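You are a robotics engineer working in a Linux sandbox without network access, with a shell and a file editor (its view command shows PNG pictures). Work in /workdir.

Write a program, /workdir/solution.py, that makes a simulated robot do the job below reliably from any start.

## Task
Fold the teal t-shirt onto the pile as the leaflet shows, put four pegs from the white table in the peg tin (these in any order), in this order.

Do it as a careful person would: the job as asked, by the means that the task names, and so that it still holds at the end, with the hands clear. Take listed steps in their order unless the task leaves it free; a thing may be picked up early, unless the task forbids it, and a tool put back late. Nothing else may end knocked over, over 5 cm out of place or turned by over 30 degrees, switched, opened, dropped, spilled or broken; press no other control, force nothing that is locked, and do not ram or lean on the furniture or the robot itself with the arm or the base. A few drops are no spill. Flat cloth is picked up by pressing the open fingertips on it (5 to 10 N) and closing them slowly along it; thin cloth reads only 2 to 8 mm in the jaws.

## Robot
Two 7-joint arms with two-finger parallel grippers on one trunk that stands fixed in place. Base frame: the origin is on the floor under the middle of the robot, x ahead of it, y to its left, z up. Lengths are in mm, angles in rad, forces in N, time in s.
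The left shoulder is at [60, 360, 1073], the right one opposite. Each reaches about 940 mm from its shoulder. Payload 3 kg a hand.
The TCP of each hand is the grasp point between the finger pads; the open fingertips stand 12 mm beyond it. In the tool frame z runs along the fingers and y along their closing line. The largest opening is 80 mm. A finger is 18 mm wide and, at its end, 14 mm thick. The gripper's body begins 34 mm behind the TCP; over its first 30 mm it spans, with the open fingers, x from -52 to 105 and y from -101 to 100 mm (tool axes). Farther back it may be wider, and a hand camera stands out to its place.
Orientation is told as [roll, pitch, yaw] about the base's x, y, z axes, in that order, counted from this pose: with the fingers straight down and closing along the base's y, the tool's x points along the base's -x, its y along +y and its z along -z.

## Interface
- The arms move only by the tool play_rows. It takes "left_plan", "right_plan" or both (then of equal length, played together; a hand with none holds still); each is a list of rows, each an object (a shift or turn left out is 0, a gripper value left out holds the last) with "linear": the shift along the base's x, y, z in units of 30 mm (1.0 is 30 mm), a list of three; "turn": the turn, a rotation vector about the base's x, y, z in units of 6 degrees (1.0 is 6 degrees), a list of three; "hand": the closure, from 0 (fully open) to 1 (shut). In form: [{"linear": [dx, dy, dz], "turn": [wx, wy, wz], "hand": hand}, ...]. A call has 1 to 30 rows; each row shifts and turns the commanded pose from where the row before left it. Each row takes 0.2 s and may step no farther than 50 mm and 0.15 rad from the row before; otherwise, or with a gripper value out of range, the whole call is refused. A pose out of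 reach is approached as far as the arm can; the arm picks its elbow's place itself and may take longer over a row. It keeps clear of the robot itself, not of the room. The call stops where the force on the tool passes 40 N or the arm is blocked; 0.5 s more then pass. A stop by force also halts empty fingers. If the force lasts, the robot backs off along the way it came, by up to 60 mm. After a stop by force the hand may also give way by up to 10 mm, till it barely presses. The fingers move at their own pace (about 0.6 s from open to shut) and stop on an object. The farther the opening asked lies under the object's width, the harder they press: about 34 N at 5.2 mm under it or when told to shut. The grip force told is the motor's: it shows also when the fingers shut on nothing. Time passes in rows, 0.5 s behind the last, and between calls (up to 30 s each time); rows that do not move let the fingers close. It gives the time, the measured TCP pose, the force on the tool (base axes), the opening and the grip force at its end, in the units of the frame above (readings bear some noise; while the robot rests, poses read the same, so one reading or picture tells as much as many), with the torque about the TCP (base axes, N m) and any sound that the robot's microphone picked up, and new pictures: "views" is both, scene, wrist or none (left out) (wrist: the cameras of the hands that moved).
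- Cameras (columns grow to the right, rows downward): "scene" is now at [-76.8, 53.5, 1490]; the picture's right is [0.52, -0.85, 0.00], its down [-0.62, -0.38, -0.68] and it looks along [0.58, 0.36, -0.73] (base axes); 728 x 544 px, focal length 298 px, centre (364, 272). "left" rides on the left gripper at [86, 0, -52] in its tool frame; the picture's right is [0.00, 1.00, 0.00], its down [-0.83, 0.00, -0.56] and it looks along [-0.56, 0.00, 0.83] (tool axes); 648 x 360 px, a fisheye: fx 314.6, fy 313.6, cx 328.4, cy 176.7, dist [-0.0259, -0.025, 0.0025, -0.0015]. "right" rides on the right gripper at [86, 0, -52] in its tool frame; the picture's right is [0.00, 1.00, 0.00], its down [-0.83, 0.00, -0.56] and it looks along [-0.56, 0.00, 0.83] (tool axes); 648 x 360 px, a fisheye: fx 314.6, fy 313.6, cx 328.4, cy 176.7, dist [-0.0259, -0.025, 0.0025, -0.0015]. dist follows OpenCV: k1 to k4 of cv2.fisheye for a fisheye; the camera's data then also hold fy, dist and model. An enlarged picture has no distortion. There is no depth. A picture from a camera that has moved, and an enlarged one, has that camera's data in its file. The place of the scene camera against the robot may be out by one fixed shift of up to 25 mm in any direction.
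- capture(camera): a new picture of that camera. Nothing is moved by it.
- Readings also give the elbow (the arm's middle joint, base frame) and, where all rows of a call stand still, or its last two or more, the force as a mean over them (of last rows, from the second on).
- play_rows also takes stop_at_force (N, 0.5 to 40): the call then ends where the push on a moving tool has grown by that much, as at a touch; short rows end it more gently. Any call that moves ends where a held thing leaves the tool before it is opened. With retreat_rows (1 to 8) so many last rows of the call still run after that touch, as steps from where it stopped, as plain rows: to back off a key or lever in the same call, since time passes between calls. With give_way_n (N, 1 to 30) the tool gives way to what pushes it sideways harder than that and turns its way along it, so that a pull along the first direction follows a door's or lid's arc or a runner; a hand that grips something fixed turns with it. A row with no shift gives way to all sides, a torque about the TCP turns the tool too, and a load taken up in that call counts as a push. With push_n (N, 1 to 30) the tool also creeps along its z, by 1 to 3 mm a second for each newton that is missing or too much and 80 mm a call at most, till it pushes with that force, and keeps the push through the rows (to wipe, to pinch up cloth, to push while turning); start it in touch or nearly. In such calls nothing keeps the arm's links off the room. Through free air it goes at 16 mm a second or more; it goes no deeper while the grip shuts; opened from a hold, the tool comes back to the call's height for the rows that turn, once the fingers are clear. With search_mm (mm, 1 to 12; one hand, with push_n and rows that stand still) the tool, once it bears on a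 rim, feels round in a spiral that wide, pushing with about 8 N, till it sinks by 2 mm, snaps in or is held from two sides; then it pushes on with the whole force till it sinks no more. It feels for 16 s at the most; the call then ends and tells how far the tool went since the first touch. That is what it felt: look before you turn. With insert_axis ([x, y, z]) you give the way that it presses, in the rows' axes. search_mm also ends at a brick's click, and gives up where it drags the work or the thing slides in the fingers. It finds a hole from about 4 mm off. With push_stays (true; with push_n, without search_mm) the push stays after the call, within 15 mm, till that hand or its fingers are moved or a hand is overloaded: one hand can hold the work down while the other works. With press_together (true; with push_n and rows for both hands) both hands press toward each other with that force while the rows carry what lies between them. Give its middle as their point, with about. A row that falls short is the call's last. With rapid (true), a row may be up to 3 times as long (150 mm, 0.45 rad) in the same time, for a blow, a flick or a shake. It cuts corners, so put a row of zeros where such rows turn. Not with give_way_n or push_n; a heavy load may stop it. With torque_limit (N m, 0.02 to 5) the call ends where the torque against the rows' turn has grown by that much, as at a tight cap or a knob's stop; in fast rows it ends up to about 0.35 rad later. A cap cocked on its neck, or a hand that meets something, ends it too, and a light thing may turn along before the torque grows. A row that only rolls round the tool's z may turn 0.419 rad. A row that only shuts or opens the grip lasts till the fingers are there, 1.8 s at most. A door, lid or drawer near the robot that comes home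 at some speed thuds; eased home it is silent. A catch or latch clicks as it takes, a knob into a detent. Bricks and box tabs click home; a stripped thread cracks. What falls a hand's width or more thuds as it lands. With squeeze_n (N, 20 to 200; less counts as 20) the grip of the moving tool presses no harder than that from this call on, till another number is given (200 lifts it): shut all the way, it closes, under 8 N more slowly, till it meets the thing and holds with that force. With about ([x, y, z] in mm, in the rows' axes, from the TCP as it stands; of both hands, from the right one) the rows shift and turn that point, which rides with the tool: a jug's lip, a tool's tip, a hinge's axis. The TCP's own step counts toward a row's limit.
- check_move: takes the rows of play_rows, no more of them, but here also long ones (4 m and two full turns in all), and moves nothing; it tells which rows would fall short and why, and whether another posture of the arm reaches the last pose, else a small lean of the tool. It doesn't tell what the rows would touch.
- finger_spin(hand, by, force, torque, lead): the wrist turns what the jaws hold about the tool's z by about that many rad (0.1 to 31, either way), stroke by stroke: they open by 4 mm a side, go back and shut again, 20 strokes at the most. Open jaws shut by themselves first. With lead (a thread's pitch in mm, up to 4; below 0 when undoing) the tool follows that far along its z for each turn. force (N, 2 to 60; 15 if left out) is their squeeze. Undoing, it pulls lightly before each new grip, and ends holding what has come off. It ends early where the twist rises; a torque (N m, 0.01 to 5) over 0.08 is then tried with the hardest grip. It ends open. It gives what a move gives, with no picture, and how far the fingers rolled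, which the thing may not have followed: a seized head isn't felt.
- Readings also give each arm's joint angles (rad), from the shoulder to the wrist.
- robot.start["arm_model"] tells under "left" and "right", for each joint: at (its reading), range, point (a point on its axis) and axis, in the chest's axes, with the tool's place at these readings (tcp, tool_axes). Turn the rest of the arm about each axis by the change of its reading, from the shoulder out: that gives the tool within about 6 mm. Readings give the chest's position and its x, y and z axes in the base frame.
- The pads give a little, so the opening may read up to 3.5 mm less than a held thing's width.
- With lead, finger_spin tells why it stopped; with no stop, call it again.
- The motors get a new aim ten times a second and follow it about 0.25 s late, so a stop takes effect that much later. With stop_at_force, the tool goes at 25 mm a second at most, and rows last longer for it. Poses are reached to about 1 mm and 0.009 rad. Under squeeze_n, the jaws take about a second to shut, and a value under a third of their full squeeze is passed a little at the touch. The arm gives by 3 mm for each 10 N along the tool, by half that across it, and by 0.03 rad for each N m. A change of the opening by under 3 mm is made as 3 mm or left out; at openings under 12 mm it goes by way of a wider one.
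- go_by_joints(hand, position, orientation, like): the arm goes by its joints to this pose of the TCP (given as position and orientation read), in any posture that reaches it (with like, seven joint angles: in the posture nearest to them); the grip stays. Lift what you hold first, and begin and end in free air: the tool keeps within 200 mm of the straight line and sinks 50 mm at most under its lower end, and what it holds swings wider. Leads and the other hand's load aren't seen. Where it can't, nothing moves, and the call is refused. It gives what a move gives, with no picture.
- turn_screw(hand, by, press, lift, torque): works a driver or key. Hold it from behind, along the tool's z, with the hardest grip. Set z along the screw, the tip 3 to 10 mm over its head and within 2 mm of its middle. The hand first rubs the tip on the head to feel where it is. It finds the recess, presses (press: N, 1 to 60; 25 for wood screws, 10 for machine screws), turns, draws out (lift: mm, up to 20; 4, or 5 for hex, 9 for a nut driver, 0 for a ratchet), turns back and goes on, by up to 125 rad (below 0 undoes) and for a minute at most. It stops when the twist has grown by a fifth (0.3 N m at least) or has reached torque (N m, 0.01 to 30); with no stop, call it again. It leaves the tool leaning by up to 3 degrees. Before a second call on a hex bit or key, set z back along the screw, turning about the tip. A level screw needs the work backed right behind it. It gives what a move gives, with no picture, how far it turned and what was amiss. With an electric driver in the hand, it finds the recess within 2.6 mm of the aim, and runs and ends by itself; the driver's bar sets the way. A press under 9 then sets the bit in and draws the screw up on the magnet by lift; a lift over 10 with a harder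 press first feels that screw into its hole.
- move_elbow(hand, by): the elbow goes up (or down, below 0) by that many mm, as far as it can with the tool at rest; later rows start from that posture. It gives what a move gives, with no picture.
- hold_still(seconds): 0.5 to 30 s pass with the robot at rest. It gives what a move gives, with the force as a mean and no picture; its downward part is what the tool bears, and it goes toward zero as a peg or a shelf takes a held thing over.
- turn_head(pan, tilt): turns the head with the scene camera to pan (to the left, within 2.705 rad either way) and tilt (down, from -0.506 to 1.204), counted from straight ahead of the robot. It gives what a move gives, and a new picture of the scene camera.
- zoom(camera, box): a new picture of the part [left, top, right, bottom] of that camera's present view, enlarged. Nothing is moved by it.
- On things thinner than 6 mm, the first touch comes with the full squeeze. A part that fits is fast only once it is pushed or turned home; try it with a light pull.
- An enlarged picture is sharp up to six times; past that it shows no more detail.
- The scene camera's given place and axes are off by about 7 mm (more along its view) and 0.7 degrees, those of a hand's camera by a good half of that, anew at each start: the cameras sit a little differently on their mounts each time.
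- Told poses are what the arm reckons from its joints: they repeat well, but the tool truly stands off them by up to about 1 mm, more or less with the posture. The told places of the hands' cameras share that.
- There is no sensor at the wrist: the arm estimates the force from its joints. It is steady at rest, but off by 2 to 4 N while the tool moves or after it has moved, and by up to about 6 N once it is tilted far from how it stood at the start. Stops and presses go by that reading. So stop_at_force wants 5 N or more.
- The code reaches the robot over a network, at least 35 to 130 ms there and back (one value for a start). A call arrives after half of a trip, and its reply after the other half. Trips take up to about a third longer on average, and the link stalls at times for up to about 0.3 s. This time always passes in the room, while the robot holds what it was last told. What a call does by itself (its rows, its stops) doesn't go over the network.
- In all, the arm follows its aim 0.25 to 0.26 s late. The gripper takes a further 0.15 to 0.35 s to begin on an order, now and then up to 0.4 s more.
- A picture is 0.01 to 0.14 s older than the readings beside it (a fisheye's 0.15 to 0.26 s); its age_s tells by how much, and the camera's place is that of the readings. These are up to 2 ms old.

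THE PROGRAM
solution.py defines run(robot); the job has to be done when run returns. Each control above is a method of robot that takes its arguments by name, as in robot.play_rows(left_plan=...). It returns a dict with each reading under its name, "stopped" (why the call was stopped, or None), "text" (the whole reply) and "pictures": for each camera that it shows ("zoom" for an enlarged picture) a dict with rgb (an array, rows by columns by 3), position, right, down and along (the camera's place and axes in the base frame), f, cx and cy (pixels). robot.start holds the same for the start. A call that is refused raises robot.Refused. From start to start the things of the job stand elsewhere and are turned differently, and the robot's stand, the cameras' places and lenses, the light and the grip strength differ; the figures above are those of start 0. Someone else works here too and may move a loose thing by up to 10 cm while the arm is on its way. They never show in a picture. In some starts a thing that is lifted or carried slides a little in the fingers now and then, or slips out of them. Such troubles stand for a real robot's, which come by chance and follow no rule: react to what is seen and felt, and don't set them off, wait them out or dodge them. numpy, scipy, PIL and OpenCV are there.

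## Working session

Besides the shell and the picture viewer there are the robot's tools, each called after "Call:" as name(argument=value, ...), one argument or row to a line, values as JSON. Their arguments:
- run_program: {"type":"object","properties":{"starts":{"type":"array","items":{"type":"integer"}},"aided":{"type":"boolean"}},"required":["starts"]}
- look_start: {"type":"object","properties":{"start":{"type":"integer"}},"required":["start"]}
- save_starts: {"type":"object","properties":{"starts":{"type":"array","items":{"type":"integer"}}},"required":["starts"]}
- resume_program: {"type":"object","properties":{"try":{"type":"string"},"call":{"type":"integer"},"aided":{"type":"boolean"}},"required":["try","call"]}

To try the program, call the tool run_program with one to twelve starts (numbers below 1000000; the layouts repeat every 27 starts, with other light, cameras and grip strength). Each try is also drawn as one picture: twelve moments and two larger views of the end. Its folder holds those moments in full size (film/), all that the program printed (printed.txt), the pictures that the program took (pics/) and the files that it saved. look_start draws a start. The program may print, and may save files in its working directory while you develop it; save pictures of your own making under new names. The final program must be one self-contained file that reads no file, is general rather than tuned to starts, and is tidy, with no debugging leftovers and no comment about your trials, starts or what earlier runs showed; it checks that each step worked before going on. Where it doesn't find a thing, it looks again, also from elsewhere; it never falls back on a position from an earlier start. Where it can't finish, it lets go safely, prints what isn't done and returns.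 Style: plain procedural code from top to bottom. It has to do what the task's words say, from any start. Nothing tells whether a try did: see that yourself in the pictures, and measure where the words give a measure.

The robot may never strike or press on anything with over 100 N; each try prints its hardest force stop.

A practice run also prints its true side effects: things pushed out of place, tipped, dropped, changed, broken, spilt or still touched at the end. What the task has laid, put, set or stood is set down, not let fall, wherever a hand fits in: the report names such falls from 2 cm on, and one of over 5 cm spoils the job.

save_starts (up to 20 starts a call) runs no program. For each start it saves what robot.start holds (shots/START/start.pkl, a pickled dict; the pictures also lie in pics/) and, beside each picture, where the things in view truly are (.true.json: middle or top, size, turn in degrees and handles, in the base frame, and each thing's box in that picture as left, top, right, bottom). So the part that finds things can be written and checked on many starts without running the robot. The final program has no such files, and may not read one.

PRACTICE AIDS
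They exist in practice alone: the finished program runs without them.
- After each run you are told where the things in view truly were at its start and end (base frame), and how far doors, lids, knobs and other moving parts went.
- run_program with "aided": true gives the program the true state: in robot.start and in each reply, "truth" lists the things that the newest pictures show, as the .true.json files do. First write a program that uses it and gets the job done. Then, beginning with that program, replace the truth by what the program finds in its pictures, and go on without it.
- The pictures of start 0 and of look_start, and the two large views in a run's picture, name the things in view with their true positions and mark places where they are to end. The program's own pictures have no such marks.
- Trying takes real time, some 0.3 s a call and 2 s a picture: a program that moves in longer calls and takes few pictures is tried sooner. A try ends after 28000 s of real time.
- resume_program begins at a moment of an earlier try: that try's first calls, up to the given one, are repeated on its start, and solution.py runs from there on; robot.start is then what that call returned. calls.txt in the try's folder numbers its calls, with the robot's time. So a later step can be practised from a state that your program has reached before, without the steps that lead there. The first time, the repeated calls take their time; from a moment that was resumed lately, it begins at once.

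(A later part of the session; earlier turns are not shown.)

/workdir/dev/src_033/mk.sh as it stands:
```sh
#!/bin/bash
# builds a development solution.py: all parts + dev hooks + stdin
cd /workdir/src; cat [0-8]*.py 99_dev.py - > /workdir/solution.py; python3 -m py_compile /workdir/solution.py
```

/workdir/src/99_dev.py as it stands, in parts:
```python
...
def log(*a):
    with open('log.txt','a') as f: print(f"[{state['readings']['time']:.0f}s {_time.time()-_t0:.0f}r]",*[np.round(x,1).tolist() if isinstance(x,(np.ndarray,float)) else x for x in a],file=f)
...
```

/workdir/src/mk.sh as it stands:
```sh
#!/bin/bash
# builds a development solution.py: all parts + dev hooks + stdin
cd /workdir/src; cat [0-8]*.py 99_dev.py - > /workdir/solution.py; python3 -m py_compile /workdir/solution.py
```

```bash
cd /workdir/runs; python3 - <<'E'
import re
L=open('035_start1/log.txt').read().split('\n'); last=''
for l in L:
    if '#' in l: last=' '.join(h+p.replace(' ','') for h,p in re.findall(r' ([lr]) (\[[-\d, ]+\])',l))+(' OOR' if 'out of' in l else '')
    else: print(l.split('] ',1)[-1].replace(', ',',')[:200],last); last=''
E
```

```text
start [6,-7,6,128,1,59,11] [10,-4,5,127,0,56,15] 
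J0 [-13,-28,-21,140,-10,66,-27] [-10,-28,-23,140,-12,66,-26] l[390,600,1100,0,0,0] r[390,-600,1101,0,0,0]
J1 [1,12,-3,132,17,65,18] [4,13,-6,131,18,67,17] l[481,331,882,32,-27,-17] r[480,-330,881,-31,-28,17]
J2 [12,33,5,100,13,75,24] [14,33,3,100,14,76,23] l[589,158,878,14,-30,-8] r[590,-160,879,-14,-30,7]
J3 [14,-1,8,126,19,80,31] [17,-1,6,126,18,80,31] l[443,140,1020,16,-29,-8] r[443,-140,1018,-16,-29,8]
J4 [14,15,8,129,22,69,24] [16,15,6,129,22,69,24] l[429,140,881,16,-37,-11] r[428,-140,881,-16,-37,10]
J5 [-12,-27,-22,140,-11,67,-27] [-8,-28,-25,140,-13,67,-24] l[390,601,1100,0,0,0] r[390,-600,1099,-1,0,0]
J6 [12,9,6,139,-2,31,10] [-8,-29,-25,140,-13,67,-24] l[526,204,880,-9,0,0]
J7 [13,17,5,139,-3,24,14] [-8,-28,-25,140,-13,67,-24] l[528,206,830,-7,0,0]
J11 [-6,12,-5,147,3,21,-1] [-8,-28,-25,140,-13,67,-24] l[499,451,830,12,0,0]
J15 [-15,-28,-19,141,-10,66,-28] [-8,-29,-25,140,-13,67,-25] l[389,599,1099,0,0,0]
J16 [34,46,14,79,-12,57,-101] [-8,-29,-25,140,-13,66,-25] l[587,-148,881,-151,0,0]
J17 [33,51,14,79,-13,51,-101] [-8,-28,-25,140,-13,66,-25] l[590,-146,830,-152,0,0]
J21 [23,14,-22,145,14,23,-11] [-8,-28,-25,140,-13,66,-25] l[518,373,831,1,0,0]
J25 [6,-33,-36,140,-21,68,-18] [-8,-28,-25,140,-13,66,-25] l[389,599,1099,0,0,0]
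J26 [39,18,-7,126,2,37,11] [-8,-28,-25,140,-13,66,-25] l[527,65,880,-20,0,1]
J27 [38,24,-5,126,5,30,9] [-8,-28,-25,140,-13,66,-25] l[528,64,830,-20,0,0]
J31 [36,-4,0,89,0,94,-54] [-8,-29,-25,140,-13,66,-25] l[486,49,1300,-90,1,0]
J32 [28,-30,-19,112,-9,96,-80] [-8,-28,-25,140,-13,66,-25] l[450,360,1299,-90,0,0]
J33 [37,-9,-9,147,-1,40,-61] [-8,-29,-25,140,-13,66,-25] l[452,150,961,-90,1,-1]
J34 [28,6,-17,157,8,17,-87] [-8,-28,-25,140,-13,66,-25] l[452,300,830,-90,0,0]
J35 [28,6,-17,157,7,17,-87] [37,4,3,147,0,30,-43] r[405,-73,880,83,0,0]
J36 [28,6,-17,157,7,17,-87] [38,12,4,147,-2,21,-39] r[395,-60,830,83,0,0]
J40 [31,-16,-11,131,-3,64,-68] [32,-11,-6,127,-1,65,-63] l[501,208,1099,-90,0,0] r[502,-148,1100,90,0,0]
J41 [34,-16,-14,131,-5,64,-67] [32,-12,-7,128,-1,64,-65] l[502,219,1099,-89,0,0] r[501,-158,1101,90,0,0]
J42 [33,-17,-15,132,-5,64,-70] [31,-13,-7,128,-2,65,-65] l[501,227,1101,-90,0,0] r[501,-168,1100,90,0,0]
J43 [32,-17,-16,133,-5,64,-70] [31,-14,-8,129,-2,64,-66] l[501,238,1100,-90,0,0] r[501,-178,1101,90,0,0]
J44 [32,-18,-16,133,-6,65,-71] [30,-14,-8,129,-2,65,-67] l[501,247,1100,-90,0,0] r[501,-186,1100,90,0,0]
J45 [24,35,-14,105,12,42,-86] [23,36,-8,102,7,43,-78] l[695,241,848,-90,0,0] r[693,-181,848,90,0,0]
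J46 [20,50,-14,80,14,51,-88] [20,53,-8,75,8,54,-80] l[781,241,830,-90,0,0] r[782,-182,829,90,0,0]
J48 [20,46,-15,80,12,56,-87] [20,48,-8,76,7,57,-80] l[782,242,879,-90,0,0] r[782,-181,880,90,0,0]
J49 [3,-31,-34,139,-18,68,-20] [20,48,-8,75,7,57,-80] l[393,599,1102,0,0,0]
J50 [3,-31,-34,139,-18,68,-20] [-1,-30,-31,140,-16,67,-22] r[391,-599,1098,0,0,0]
J51 [41,11,-22,138,8,32,-74] [-1,-30,-31,140,-17,67,-22] l[532,207,879,-87,0,0]
J52 [40,19,-20,136,15,27,-80] [-1,-30,-31,140,-17,67,-22] l[538,201,831,-87,0,0]
J56 [40,19,-20,136,15,27,-80] [38,17,-11,128,6,36,-69] r[546,-114,880,92,0,0]
J57 [40,19,-20,136,15,27,-80] [38,25,-9,125,7,30,-68] r[554,-94,830,92,0,0]
J61 [46,-16,-20,116,-5,79,-62] [38,-10,-8,111,-1,79,-60] l[500,172,1201,-90,0,0] r[501,-113,1200,90,0,0]
J62 [46,-17,-21,116,-6,79,-63] [38,-11,-9,112,-2,79,-60] l[501,182,1200,-90,0,0] r[502,-121,1201,90,0,0]
J63 [45,-17,-21,117,-6,79,-64] [37,-12,-9,113,-2,79,-61] l[501,188,1200,-90,0,0] r[502,-128,1200,90,0,0]
J64 [36,30,-21,111,15,42,-84] [32,31,-12,107,9,43,-74] l[658,188,870,-90,0,0] r[657,-126,870,90,0,0]
J65 [27,53,-19,76,19,54,-85] [25,56,-11,69,11,56,-77] l[780,187,830,-90,0,0] r[781,-126,832,90,0,0]
J67 [27,49,-19,75,17,59,-85] [26,52,-12,70,10,60,-77] l[783,188,880,-90,0,0] r[781,-128,878,90,0,0]
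J68 [10,-34,-40,139,-23,70,-17] [3,-32,-35,140,-19,68,-20] l[391,600,1099,0,0,0] r[389,-599,1101,0,0,0]
J69 [10,-34,-40,139,-23,70,-16] [28,4,-9,147,1,29,17] r[486,-217,880,1,0,0]
J70 [10,-34,-40,139,-23,70,-16] [27,11,-8,148,5,21,13] r[481,-221,830,1,0,0]
J74 [10,-34,-40,139,-23,70,-17] [48,27,-3,120,2,33,42] r[472,48,830,1,0,-1]
J76 [10,-34,-40,139,-23,70,-17] [48,21,-3,121,2,38,42] r[471,47,880,1,0,0]
J77 [10,-34,-40,139,-23,70,-17] [12,-36,-42,140,-24,70,-16] r[389,-601,1100,0,0,1]
J78 [10,-34,-40,140,-23,69,-17] [30,57,-20,61,18,65,10] r[796,-123,881,1,0,0]
J79 [10,-34,-40,140,-23,69,-17] [31,64,-18,56,19,61,13] r[799,-79,830,1,2,1]
J83 [10,-34,-40,140,-23,69,-17] [31,65,-18,54,18,63,14] r[797,-74,830,1,1,0]
J85 [10,-34,-40,140,-23,69,-17] [30,62,-18,52,18,69,14] r[797,-76,879,1,0,0]
J86 [10,-34,-40,139,-23,69,-17] [14,-36,-43,139,-25,71,-14] r[392,-598,1102,0,0,0]
J87 [34,1,-20,151,1,28,14] [14,-36,-43,139,-25,71,-14] l[476,254,879,1,0,0]
J88 [34,10,-17,152,8,19,11] [14,-36,-43,139,-25,71,-14] l[470,248,831,1,0,0]
J92 [63,33,-17,110,-10,60,54] [14,-36,-43,139,-25,71,-14] l[471,-2,830,1,-1,28]
J94 [53,17,-11,128,5,36,38] [14,-36,-43,139,-25,71,-14] l[473,-2,881,1,0,0]
J95 [18,-39,-47,139,-28,72,-12] [14,-36,-43,139,-25,71,-14] l[390,600,1098,0,0,-1]
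J96 [33,54,-28,70,25,63,4] [14,-36,-43,139,-25,71,-14] l[790,169,878,1,0,0]
J97 [32,64,-25,58,25,63,9] [14,-36,-43,139,-25,71,-14] l[803,127,830,1,0,0]
J101 [41,72,-37,49,9,73,23] [14,-36,-43,139,-25,71,-14] l[792,128,831,1,3,27]
J103 [34,57,-28,63,26,65,8] [14,-36,-43,139,-25,71,-14] l[793,128,879,1,0,0]
J104 [20,-40,-48,139,-30,73,-11] [14,-36,-43,139,-25,71,-14] l[389,600,1098,0,0,0]
J105 [36,54,-34,73,43,63,-96] [32,55,-22,66,33,61,-88] l[785,151,883,-89,0,-12] r[788,-90,883,91,0,12]
J106 [1,60,27,67,-14,53,-66] [33,65,-19,55,34,61,-83] l[786,92,829,-89,0,-12] r[787,-32,830,91,0,12]
J110 [67,15,-26,161,-6,-17,-40] [35,19,22,150,59,-19,-97] l[393,78,831,-89,20,-12] r[396,-46,828,91,20,12]
J112 [103,5,-56,162,18,-8,-60] [104,12,-47,153,56,-3,-89] l[392,79,880,-89,20,-12] r[397,-46,880,91,20,12]
J113 [93,37,-136,140,27,71,-59] [92,38,-136,139,27,72,-59] l[390,600,1099,0,0,0] r[389,-599,1100,0,0,0]
J114 [92,37,-136,139,27,71,-59] [33,60,-46,80,46,60,-13] r[782,-364,830,-10,0,0]
J116 [92,37,-136,139,27,71,-59] [46,50,-48,102,47,51,-19] r[706,-324,830,-5,0,0]
J117 [92,37,-136,139,27,71,-59] [46,45,-52,98,41,58,-16] r[722,-324,900,-5,0,0]
J118 [92,37,-136,139,27,71,-59] [97,35,-139,139,23,70,-56] r[391,-600,1100,0,0,0]
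J119 [92,37,-136,139,27,71,-59] [120,-30,-133,131,-40,34,-70] r[571,-448,832,88,0,0]
J121 [92,37,-136,139,27,71,-59] [126,-30,-133,131,-41,35,-61] r[578,-392,830,86,0,0]
J122 [92,37,-136,139,27,71,-59] [116,-21,-122,132,-29,40,-70] r[579,-407,898,85,0,0]
J123 [92,37,-136,139,27,71,-59] [93,37,-136,140,27,71,-59] r[389,-598,1100,0,1,0]
J124 [72,28,-52,125,51,44,-104] [73,31,-50,121,51,45,-102] l[576,141,882,-89,0,-12] r[580,-100,878,91,0,12]
J125 [-8,32,33,123,-14,26,-56] [71,40,-42,114,58,42,-101] l[578,82,831,-89,0,-12] r[581,-42,829,91,0,12]
parked [-56,-27,17,141,9,65,-44] [98,34,-140,140,23,70,-56] l[390,600,1099,0,0,0] r[390,-601,1101,0,0,0]
time: 190.7 
left_position: [390.8,600.3,1100.6] 
left_orientation: [0.0,0.002,-0.002] 
left_ft_force: [-1.6,-0.5,0.2] 
left_wrist_torque: [0.11,-0.05,-0.02] 
left_opening: 80.1 
left_grasp_force: 0 
reset [-34,-26,-2,140,-1,65,-35] [98,34,-140,140,23,70,-56] 
time: 195.8 
left_position: [389.9,600.8,1100.4] 
left_orientation: [0.0,0.0,-0.002] 
left_ft_force: [-0.6,0.6,-0.2] 
left_wrist_torque: [0.0,-0.06,0.03] 
left_opening: 80.1 
left_grasp_force: 0.0 
l 
reset [-34,-26,-2,140,-1,65,-35] [-33,-25,-2,140,-1,65,-35] 
 
```

```bash
cd /workdir; ls; wc -l src/*; cat mk.sh; cat src/00_head.py src/10_motion.py
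```

```text
__pycache__
dev
pics
runs
shots
solution.py
src
start0
   40 src/00_head.py
  134 src/10_motion.py
   64 src/20_vision.py
   98 src/30_calibrate.py
  171 src/40_survey.py
  129 src/50_pegs.py
   71 src/60_pile.py
   97 src/70_shirt.py
  221 src/75_spread.py
  136 src/80_fold.py
   39 src/99_dev.py
    3 src/mk.sh
 1203 total
"""Fold the teal t-shirt onto the pile as the leaflet shows, then put the four pegs in the tin.

Lengths are in mm and angles in degrees. A hand's pose is [x, y, z, yaw, lean x, lean y, opening]:
the lean is the way the fingers point off the vertical, as long as the angle.
"""
import cv2
import numpy as np
from scipy import ndimage
from scipy.optimize import least_squares, minimize
from scipy.spatial.transform import Rotation

TABLE = 740.0
TIP = 12.0
HANDS = ("left", "right")
SIDE = {"left": 1, "right": -1}
SHOULDER = {"left": np.array([60.0, 360.0]), "right": np.array([60.0, -360.0])}
WRIST_CAMERA = np.array([-86.0, 0.0, 52.0])
CAMERA_HOUSING = np.array([-93.4, 0.0, 66.9])
PAD = np.array([0.0, 45.8, -4.3])

PILE = (205.0, 172.0, 8.0)
PILE_REACH = (114.0, 95.0)
PILE_TOP = TABLE + 42
TIN = (137.0, 117.0, 45.0)
PEG = (74.0, 13.0, 16.0)
PEG_CARRY = TABLE + 58

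SHIRT_HALF = np.array([(0, 0), (0, 160), (260, 160), (249, 200), (333, 249), (381, 175), (428, 66), (444, 50), (431, 0)], float)
SHIRT_SIDE = np.concatenate([np.linspace(a, b, 24, endpoint=False) for a, b in zip(SHIRT_HALF, SHIRT_HALF[1:])])
SHIRT = np.r_[SHIRT_SIDE, SHIRT_SIDE[::-1] * [1, -1]]

MAP_STEP = 2.0
MAP = np.stack(np.meshgrid(np.arange(1200, 100, -MAP_STEP), np.arange(950, -950, -MAP_STEP), indexing="ij"), -1)

state = {}


class GiveUp(Exception):
    """A step that could not be done."""


# ---------------------------------------------------------------- geometry

def unit(v):
    return np.asarray(v, float) / (np.linalg.norm(v) + 1e-9)


def heading(degrees):
    return np.array([np.cos(np.radians(degrees)), np.sin(np.radians(degrees))])


def bearing(v):
    return float(np.degrees(np.arctan2(v[1], v[0])))


def wrap(degrees, period=360.0):
    return (degrees + period / 2) % period - period / 2


def leftward(v):
    return np.array([-v[1], v[0]])


def distance(a, b):
    return float(np.linalg.norm(np.asarray(a[:2]) - np.asarray(b[:2])))


# ---------------------------------------------------------------- moving the arms

def call(control, **arguments):
    """Use one control of the robot and keep its readings."""
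    reply = getattr(state["robot"], control)(**arguments)
    state["readings"].update(reply)
    return reply


def reading(hand, name):
    return np.array(state["readings"][hand + "_" + name], float)


def turn_of(pose):
    return Rotation.from_rotvec([pose[5], -pose[4], 0], degrees=True) * Rotation.from_euler("z", pose[3], degrees=True)


def pose_now(hand):
    """The measured pose, with the yaw counted within the wrist's range."""
    place = reading(hand, "position")
    turn = Rotation.from_euler("xyz", reading(hand, "orientation"))
    fingers = turn.apply([0, 0, -1])
    lean = unit(fingers[:2]) * np.degrees(np.arctan2(np.hypot(*fingers[:2]), -fingers[2]))
    yaw = bearing((turn_of([0, 0, 0, 0, *lean]).inv() * turn).apply([1, 0, 0]))
    middle = bearing(place[:2] - SHOULDER[hand]) - 45 * SIDE[hand]
    return np.array([*place, middle + wrap(yaw - middle), *lean, state["opening"][hand]])


def wrist_distance(hand, place, lean):
    """How far the wrist is from the shoulder with the fingers leaning outward by that angle."""
    cos, sin = heading(lean)
    return np.hypot(distance(place, SHOULDER[hand]) - 207 * sin - 88 * cos, place[2] + 207 * cos - 88 * sin - 1073)


def reaches(hand, xy, lean=0, z=TABLE + TIP):
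    return wrist_distance(hand, [xy[0], xy[1], z], lean) < 708 and distance(xy, SHOULDER[hand]) > 270


def easy_yaw(hand, xy, yaw, period=180.0, then=0.0):
    """The yaw, of those a period apart, that keeps the wrist in its range now and after a further turn."""
    middle = bearing(np.asarray(xy[:2]) - SHOULDER[hand]) - (25 if period < 360 else 45) * SIDE[hand] - then / 2
    return middle + wrap(yaw - middle, period)


def at(xy, z, yaw=np.nan, lean=(0.0, 0.0), opening=np.nan):
    """A waypoint; a yaw or opening that is left out stays as it is."""
    return np.array([xy[0], xy[1], z, yaw, lean[0], lean[1], opening], float)


def with_reach(hand, pose):
    """The pose, leaned outward as far as the distance asks."""
    outward = unit(pose[:2] - SHOULDER[hand])
    lean = pose[4:6] @ outward
    needed = next((a for a in np.arange(lean, 45) if wrist_distance(hand, pose, a) < 706), max(lean, 45))
    return np.r_[pose[:4], pose[4:6] + (needed - lean) * outward, pose[6]]


def move(ways, step=45.0, **options):
    """Take the hands through their waypoints together. Tells whether they got to the end."""
    paths = {}
    for hand, way in ways.items():
        paths[hand] = [pose_now(hand)]
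        for pose in way:
            paths[hand].append(with_reach(hand, np.where(np.isnan(pose), paths[hand][-1], pose)))
    legs = [np.diff(path, axis=0) for path in paths.values()]
    counts = np.max([np.maximum(np.linalg.norm(d[:, :3], axis=1) / step, np.linalg.norm(d[:, 3:6], axis=1) / 8)
                     for d in legs], axis=0)
    counts = np.maximum(1, np.ceil(counts - 1e-6)).astype(int)
    plans = {}
    for hand, path in paths.items():
        poses = [path[0]]
        for a, b, count in zip(path, path[1:], counts):
            poses += [np.r_[a[:6] + (b - a)[:6] * (i + 1) / count, b[6]] for i in range(count)]
        plans[hand] = [{"linear": ((b - a)[:3] / 30).tolist(),
                        "turn": ((turn_of(b) * turn_of(a).inv()).as_rotvec(degrees=True) / 6).tolist(),
                        "hand": float(1 - b[6] / 80)} for a, b in zip(poses, poses[1:])]
    for first in range(0, counts.sum(), 30):
        reply = call("play_rows", **{hand + "_plan": plan[first:first + 30] for hand, plan in plans.items()}, **options)
        for hand, plan in plans.items():
            state["opening"][hand] = 80 * (1 - plan[first:first + 30][-1]["hand"])
        if reply["stopped"] or any("out of reach" in key for key in reply):
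            return False
    return True


def set_jaws(hands, opening, **options):
    call("play_rows", **{hand + "_plan": [{"hand": 1 - opening / 80}] for hand in hands}, **options)
    state["opening"].update({hand: opening for hand in hands})


def raised(hand, z):
    """The waypoint straight above the hand."""
    pose = pose_now(hand)
    pose[2] = max(pose[2], z)
    return pose


def rest_pose(hand):
    return at([390, 600 * SIDE[hand]], 1100, 0)


def park(*hands):
    """Lift the hands and swing them out of the scene camera's view."""
    hands = [hand for hand in hands if distance(pose_now(hand), rest_pose(hand)) > 5]
    if hands:
        move({hand: [raised(hand, 900), rest_pose(hand)] for hand in hands})
cat: mk.sh: No such file or directory
```

```bash
cd /workdir; cat src/20_vision.py src/30_calibrate.py src/40_survey.py
```

```text
# ---------------------------------------------------------------- pictures

def corrected(picture):
    """A picture's camera place and axes, with the error found for its mount taken out."""
    error = state["mounts"][picture["camera"]]
    axes = np.array([picture["right"], picture["down"], picture["along"]]).T
    return picture["position"] + axes @ error[:3], axes @ Rotation.from_rotvec(error[3:] / 1000).as_matrix()


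def project(picture, points):
    """The pixels at which a picture shows these points."""
    place, axes = corrected(picture)
    x, y, z = np.moveaxis((np.asarray(points, float) - place) @ axes, -1, 0)
    if picture.get("model") == "fisheye":
        radius = np.hypot(x, y) + 1e-9
        angle = np.arctan2(radius, z)
        scale = angle * np.polyval([*picture["dist"][::-1], 1], angle ** 2) / radius
    else:
        scale = 1 / np.maximum(z, 1.0)
    return np.stack([picture["cx"] + picture["f"] * scale * x,
                     picture["cy"] + picture.get("fy", picture["f"]) * scale * y], -1) - 0.5


def photo(camera, box=None):
    """A new picture, or the enlarged part of one."""
    if box is None:
        picture = call("capture", camera=camera)["pictures"][camera]
    else:
        picture = call("zoom", camera=camera, box=[int(v) for v in box])["pictures"]["zoom"]
    return dict(picture, camera=camera)


def scene_photo(centre, half, z=TABLE):
    """The scene camera's enlarged picture of a square on the table."""
    corners = [[centre[0] + i * half, centre[1] + j * half, z] for i in (-1, 1) for j in (-1, 1)]
    pixels = project(state["overview"], corners)
    height, width = state["overview"]["rgb"].shape[:2]
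    return photo("scene", [*np.maximum(pixels.min(0), 0), *np.minimum(pixels.max(0), [width, height])])


def viewpoint(target, yaw, pitch, reach):
    """The pose from which a hand's camera looks at a point; at a pitch of 34 it looks straight down."""
    pose = at([0, 0], 0, yaw, -pitch * heading(yaw))
    pose[:3] = np.asarray(target) - turn_of(pose).apply(WRIST_CAMERA + reach * np.array([0.56, 0, -0.83]))
    return pose


def grid(centre, half, step):
    """The x and y of a square map seen from above, with the robot at the bottom."""
    offsets = np.arange(half, -half - step / 2, -step)
    return np.stack(np.meshgrid(centre[0] + offsets, centre[1] + offsets, indexing="ij"), -1)


def lifted(xy, z):
    xy = np.asarray(xy, float)
    return np.concatenate([xy, np.broadcast_to(z, xy.shape[:-1])[..., None]], -1)


def top_view(picture, xy, z):
    """The picture's colours at these places of a level plane; black where it does not show them."""
    pixels = project(picture, lifted(xy, z)).astype(np.float32)
    return cv2.remap(picture["rgb"], pixels[..., 0], pixels[..., 1], cv2.INTER_LINEAR)


# ---------------------------------------------------------------- finding how the cameras sit

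def disc(radius):
    return cv2.getStructuringElement(cv2.MORPH_ELLIPSE, (2 * int(radius) + 1,) * 2)


def opened(mask, radius):
    return cv2.morphologyEx(mask.astype(np.uint8), cv2.MORPH_OPEN, disc(radius)) > 0


def closed(mask, radius):
    return cv2.morphologyEx(mask.astype(np.uint8), cv2.MORPH_CLOSE, disc(radius)) > 0


def blobs(mask, least=1):
    """The connected parts of a mask, the largest first."""
    labels, count = ndimage.label(mask)
    sizes = np.bincount(labels.ravel(), minlength=count + 1)[1:]
    return [labels == i + 1 for i in np.argsort(-sizes) if sizes[i] >= least]


def black_part(picture, expected, across, half, thinnest, areas, share):
    """The pixel at the middle of a black part of the gripper, sought on a plane through where it should be."""
    points = expected + grid([0, 0], half, 0.4) @ across
    pixels = project(picture, points).astype(np.float32)
    view = cv2.remap(picture["rgb"], pixels[..., 0], pixels[..., 1], cv2.INTER_LINEAR, borderValue=(128, 128, 128))
    light = cv2.GaussianBlur(view.max(-1), (0, 0), 1)
    black = opened(light < (1 - share) * np.percentile(light, 3) + share * np.percentile(light, 65), thinnest / 0.8)
    middles = [points[part].mean(0) for part in blobs(black) if areas[0] < part.sum() * 0.16 < areas[1]]
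    return project(picture, min(middles, key=lambda p: np.linalg.norm(p - expected))) if middles else None


def sightings(picture, pose):
    """Where a picture shows a hand's camera housing, or in its own camera the two finger pads."""
    turn = turn_of(pose)
    if picture["camera"] == "scene":
        points = [pose[:3] + turn.apply(CAMERA_HOUSING)]
        axes = np.linalg.svd([points[0] - picture["position"]])[2][1:]
        pixels = [black_part(picture, points[0], axes, 60, 17, (550, 1500), 0.23)]
    else:
        points = [pose[:3] + turn.apply(PAD * [1, side, 1]) for side in (-1, 1)]
        pixels = [black_part(picture, point, turn.as_matrix().T[1:], 28, 8, (300, 440), 0.47) for point in points]
    return [(picture, point, pixel) for point, pixel in zip(points, pixels) if pixel is not None]


def fit_mount(camera, seen):
    """Fit a camera's mounting error to the sightings. Gives how many of them agree with it."""
    usual = np.array([15, 15, 15, 8, 8, 8] if camera == "scene" else [3, 3, 5, 4, 4, 4])

    def misses(error):
        state["mounts"][camera] = error
        return np.array([(project(picture, point) - pixel) * np.linalg.norm(point - picture["position"]) / picture["f"]
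                         for picture, point, pixel in seen]).reshape(-1, 2)

    error = np.zeros(6)
    for spread in (20, 5, 2, 1):
        weights = 2 / np.hypot(1, np.linalg.norm(misses(error), axis=1, keepdims=True) / spread) ** 2
        error = least_squares(lambda e: np.r_[(misses(e) * weights).ravel(), e / usual], error).x
    return int(np.sum(np.linalg.norm(misses(error), axis=1) < 2))


def learn_white(picture):
    """Keep the colour in which a camera sees the white table."""
    place, axes = corrected(picture)
    view = top_view(picture, grid(place[:2] + axes[:2, 2] * (place[2] - TABLE) / -axes[2, 2], 200, 4), TABLE)
    pixels = view.reshape(-1, 3) + 1.0
    pixels = pixels[(pixels.min(1) > 0.65 * pixels.max(1)) & (pixels.max(1) > 50)]
    if len(pixels) < 100:
        raise GiveUp("the white table is not in view")
    state["white"][picture["camera"]] = np.median(pixels[pixels.sum(1) >= np.median(pixels.sum(1))], axis=0)


def calibrate():
    """Show both hands to the cameras in a few places, and so find the cameras' mounting errors."""
    move({hand: [raised(hand, 1100), rest_pose(hand)] for hand in HANDS})
    state["overview"] = dict(call("turn_head", pan=0.0, tilt=0.78)["pictures"]["scene"], camera="scene")
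    learn_white(state["overview"])
    eye = state["overview"]["position"]
    seen = {camera: [] for camera in state["mounts"]}
    for x, y, z in ((480, 330, 880), (590, 160, 880), (440, 140, 1020), (430, 140, 880)):
        ways = {}
        for hand in HANDS:
            sight = np.array([x, y * SIDE[hand], z]) - eye
            lean = np.degrees(np.arctan2(-sight[2], np.hypot(*sight[:2]))) - 12
            ways[hand] = [at([x, y * SIDE[hand]], z, bearing(sight), -lean * unit(sight[:2]), 80)]
        move(ways)
        for hand in HANDS:
            pose, own = pose_now(hand), photo(hand)
            housing = pose[:3] + turn_of(pose).apply(CAMERA_HOUSING)
            seen["scene"] += sightings(scene_photo(housing, 90, housing[2]), pose)
            seen[hand] += sightings(own, pose)
            if x > 550:
                learn_white(own)
    park(*HANDS)
    if min(fit_mount(camera, seen[camera]) for camera in seen) < 3:
        raise GiveUp("the cameras do not show the hands clearly")


# ---------------------------------------------------------------- finding the things on the table

def colours(picture, xy, z):
    """Masks of the job's colours at these places of a level plane."""
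    view = top_view(picture, xy, z)
    balanced = cv2.GaussianBlur((view + 2.0) / state["white"][picture["camera"]], (0, 0), 0.7)
    hue, strength, light = cv2.split(cv2.cvtColor(balanced.astype(np.float32), cv2.COLOR_RGB2HSV))
    shown = ndimage.binary_erosion(view.any(-1), iterations=2, border_value=1)
    return {"shown": shown,
            "light": light,
            "white": shown & (strength < 0.1) & (light > 0.4),
            "teal": shown & (strength > 0.33) & (hue > 160) & (hue < 205),
            "yellow": shown & (strength > 0.4) & (hue >= 40.5) & (hue < 65),
            "brown": shown & (strength > 0.4) & (hue >= 20) & (hue < 40.5),
            "red": shown & (strength > 0.55) & (np.abs(wrap(hue)) < 16),
            "cream": shown & (strength > 0.1) & (strength < 0.4) & (hue > 15) & (hue < 70) & (light > 0.6)}


def fit_box(picture, points, z, size):
    """Middle, direction and misfit of the box of that size whose outline, seen at mid height z, these points fill."""
    place = corrected(picture)[0]
    slant = (points.mean(0) - place[:2]) * size[2] / (place[2] - z)
    angles = np.arange(0, 360, 5.0)
    normals = heading(angles).T
    extent = (points @ normals.T).max(0) - np.abs(normals @ slant) / 2
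    fits = []
    for angle in np.arange(-90, 90, 1.0):
        rest = extent - np.array(size[:2]) @ np.abs(heading(angles - angle)) / 2
        middle = rest @ normals / 36
        fits.append((np.sqrt(np.mean((rest - normals @ middle) ** 2)), angle, middle))
    misfit, angle, middle = min(fits, key=lambda fit: fit[0])
    return {"middle": middle, "angle": angle, "misfit": misfit}


def within(xy, box, size, margin=0.0):
    """Which of these places lie on a box's footprint."""
    along = heading(box["angle"])
    offset = np.asarray(xy) - box["middle"]
    return (np.abs(offset @ along) < size[0] / 2 + margin) & (np.abs(offset @ leftward(along)) < size[1] / 2 + margin)


def on_table(xy, margin=0.0):
    """Which of these places lie behind the table's near edge."""
    return (np.asarray(xy) - state["edge"]) @ state["inward"] > margin


def edge_at(y):
    return state["edge"][0] - (y - state["edge"][1]) * state["inward"][1] / state["inward"][0]


def find_edge(xy, seen):
    """The table's near edge, from where the white top begins straight ahead of the robot."""
    top = blobs(opened(closed(seen["white"], 2), 12))[0]
    columns = np.flatnonzero((np.abs(xy[0, :, 1]) < 250) & top.any(0))
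    nearest = np.where(top, xy[..., 0], np.inf).min(0)[columns]
    y, gap = xy[0, columns, 1], len(columns) // 2
    slope = np.median((nearest[gap:] - nearest[:-gap]) / (y[gap:] - y[:-gap]))
    state["edge"] = np.array([np.median(nearest - slope * y) + 15, 0.0])
    state["inward"] = unit([1, -slope])
    line = state["edge"] + np.arange(-900, 900, 5.0)[:, None] * leftward(state["inward"])
    rim = on_map(top, line + 10 * state["inward"]) & ~on_map(top, line - 40 * state["inward"])
    ends = line[blobs(ndimage.binary_closing(rim, iterations=8))[0]] @ leftward(state["inward"])
    state["ends"] = ends.min(), ends.max()


def find_leaflet(xy, seen):
    """The part of the map that the leaflet covers, told by its print."""
    coloured = ndimage.binary_dilation(seen["teal"] | seen["yellow"] | seen["brown"] | seen["red"], iterations=8)
    strokes = seen["light"] < 0.85 * cv2.morphologyEx(seen["light"], cv2.MORPH_CLOSE, disc(3))
    paper = ndimage.uniform_filter(seen["white"] * 1.0, 15) > 0.3
    parts = blobs(closed(strokes & paper & ~coloured & seen["shown"] & on_table(xy, 200), 14), 1500)
    if not parts:
        raise GiveUp("the leaflet is not in view")
    front = xy[parts[0]]
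    eye = state["overview"]["position"][:2]
    corners = (xy[0, 0] - np.r_[front, eye + 3 * (front - eye)])[:, ::-1] / MAP_STEP
    mask = cv2.fillConvexPoly(np.zeros(xy.shape[:2], np.uint8), cv2.convexHull(corners.astype(np.int32)), 1)
    state["leaflet"] = cv2.dilate(mask, disc(25 / MAP_STEP)) > 0


def on_map(mask, xy):
    """A mask of the table's map, read at other places."""
    index = np.round((MAP[0, 0] - np.asarray(xy)) / MAP_STEP).astype(int)
    return mask[np.clip(index[..., 0], 0, mask.shape[0] - 1), np.clip(index[..., 1], 0, mask.shape[1] - 1)]


def gap_to(mask):
    """How far each place of the table's map is from a mask."""
    return cv2.distanceTransform((~mask).astype(np.uint8), cv2.DIST_L2, 5).clip(0, 1000) * MAP_STEP


def usable(xy):
    """Which of these places lie on the table and in front of the leaflet."""
    along = np.asarray(xy) @ leftward(state["inward"])
    return on_table(xy) & (along > state["ends"][0] - 60) & (along < state["ends"][1] + 60) & ~on_map(state["leaflet"], xy)


def find_pile(picture, near):
    xy = grid(near, 260, 1.5)
    seen = colours(picture, xy, PILE_TOP - 13)
    parts = blobs(opened(seen["yellow"] & usable(xy), 4), 8000)
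    pile = fit_box(picture, xy[parts[0]], PILE_TOP - 13, PILE) if parts else None
    if pile is None or pile["misfit"] > 15:
        return None
    flower = ndimage.binary_fill_holes(parts[0]) & ~parts[0]
    if flower.any() and (xy[flower].mean(0) - pile["middle"]) @ heading(pile["angle"]) > 0:
        pile["angle"] = wrap(pile["angle"] + 180)
    return pile


def find_tin(picture, near):
    xy = grid(near, 220, 1.5)
    seen = colours(picture, xy, TABLE + TIN[2] / 2)
    red = seen["red"] & usable(xy) & ~ndimage.binary_dilation(opened(seen["yellow"], 5), iterations=30)
    parts = blobs(closed(red, 4), 3500)
    tin = fit_box(picture, xy[parts[0]], TABLE + TIN[2] / 2, TIN) if parts else None
    return tin if tin and tin["misfit"] < 12 else None


def find_pegs(picture, xy, step):
    """The pegs that lie on the table in a picture; one that the shirt touches or hides is not free."""
    seen = colours(picture, xy, TABLE + PEG[2] / 2)
    others = opened(seen["yellow"], 6 / step) | opened(seen["red"], 4 / step)
    others = ndimage.binary_fill_holes(closed(others, 25 / step) | seen["teal"])
    brown = seen["brown"] & usable(xy) & (cv2.dilate((others & ~seen["teal"]).astype(np.uint8), disc(5 / step)) == 0)
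    gap = ndimage.distance_transform_edt(~opened(seen["teal"], 3 / step)) * step
    pegs = []
    for part in blobs(closed(opened(brown, 1.6 / step), 4 / step), 250 / step ** 2):
        peg = fit_box(picture, xy[part], TABLE + PEG[2] / 2, PEG)
        jaws = within(xy, peg, (24, 56))
        peg["free"] = peg["misfit"] < 8.5 and not np.any(gap[jaws | part] < 2)
        pegs.append(peg)
    return pegs


def survey(hands=HANDS):
    """Look over the whole table with the scene camera: its map, the pegs on it, and the room between things."""
    park(*hands)
    tiles = [scene_photo([680, y], 340) for y in (480, -480, 0)]
    seen = colours(state["overview"], MAP, TABLE)
    for tile in tiles:
        part = colours(tile, MAP, TABLE)
        seen = {name: np.where(part["shown"], part[name], seen[name]) for name in seen}
    if "edge" not in state:
        find_edge(MAP, seen)
        find_leaflet(MAP, seen)
    pegs = []
    for tile, low, high in zip(tiles, (240, -1000, -240), (1000, -240, 240)):
        pegs += [peg for peg in find_pegs(tile, MAP, MAP_STEP) if low - 5 < peg["middle"][1] < high + 5
                 and all(distance(peg["middle"], other["middle"]) > 15 for other in pegs)]
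    things = opened(seen["teal"] | seen["yellow"] | seen["brown"] | seen["red"], 1) & usable(MAP)
    along = MAP @ leftward(state["inward"])
    clear = usable(MAP) & ~on_table(MAP, 600) & (along > state["ends"][0]) & (along < state["ends"][1])
    state["room"] = gap_to(~clear | ndimage.binary_fill_holes(things))
    state["heights"] = np.select([gap_to(opened(seen["teal"], 3) & usable(MAP)) < 100,
                                  gap_to(opened(seen["red"] | seen["yellow"], 3) & usable(MAP)) < 60],
                                 [TABLE + 120, TABLE + 72], PEG_CARRY)
    return seen, pegs


def locate(name, colour, finder, seen):
    """Find the pile or the tin: roughly in the table's map, then closely in an enlarged picture."""
    for part in blobs(opened(seen[colour], 4) & usable(MAP), 800)[:3]:
        near = MAP[part].mean(0)
        found = finder(scene_photo(near, 210), near)
        if found:
            state[name] = found
            return
    raise GiveUp("the %s is not in view" % name)
```

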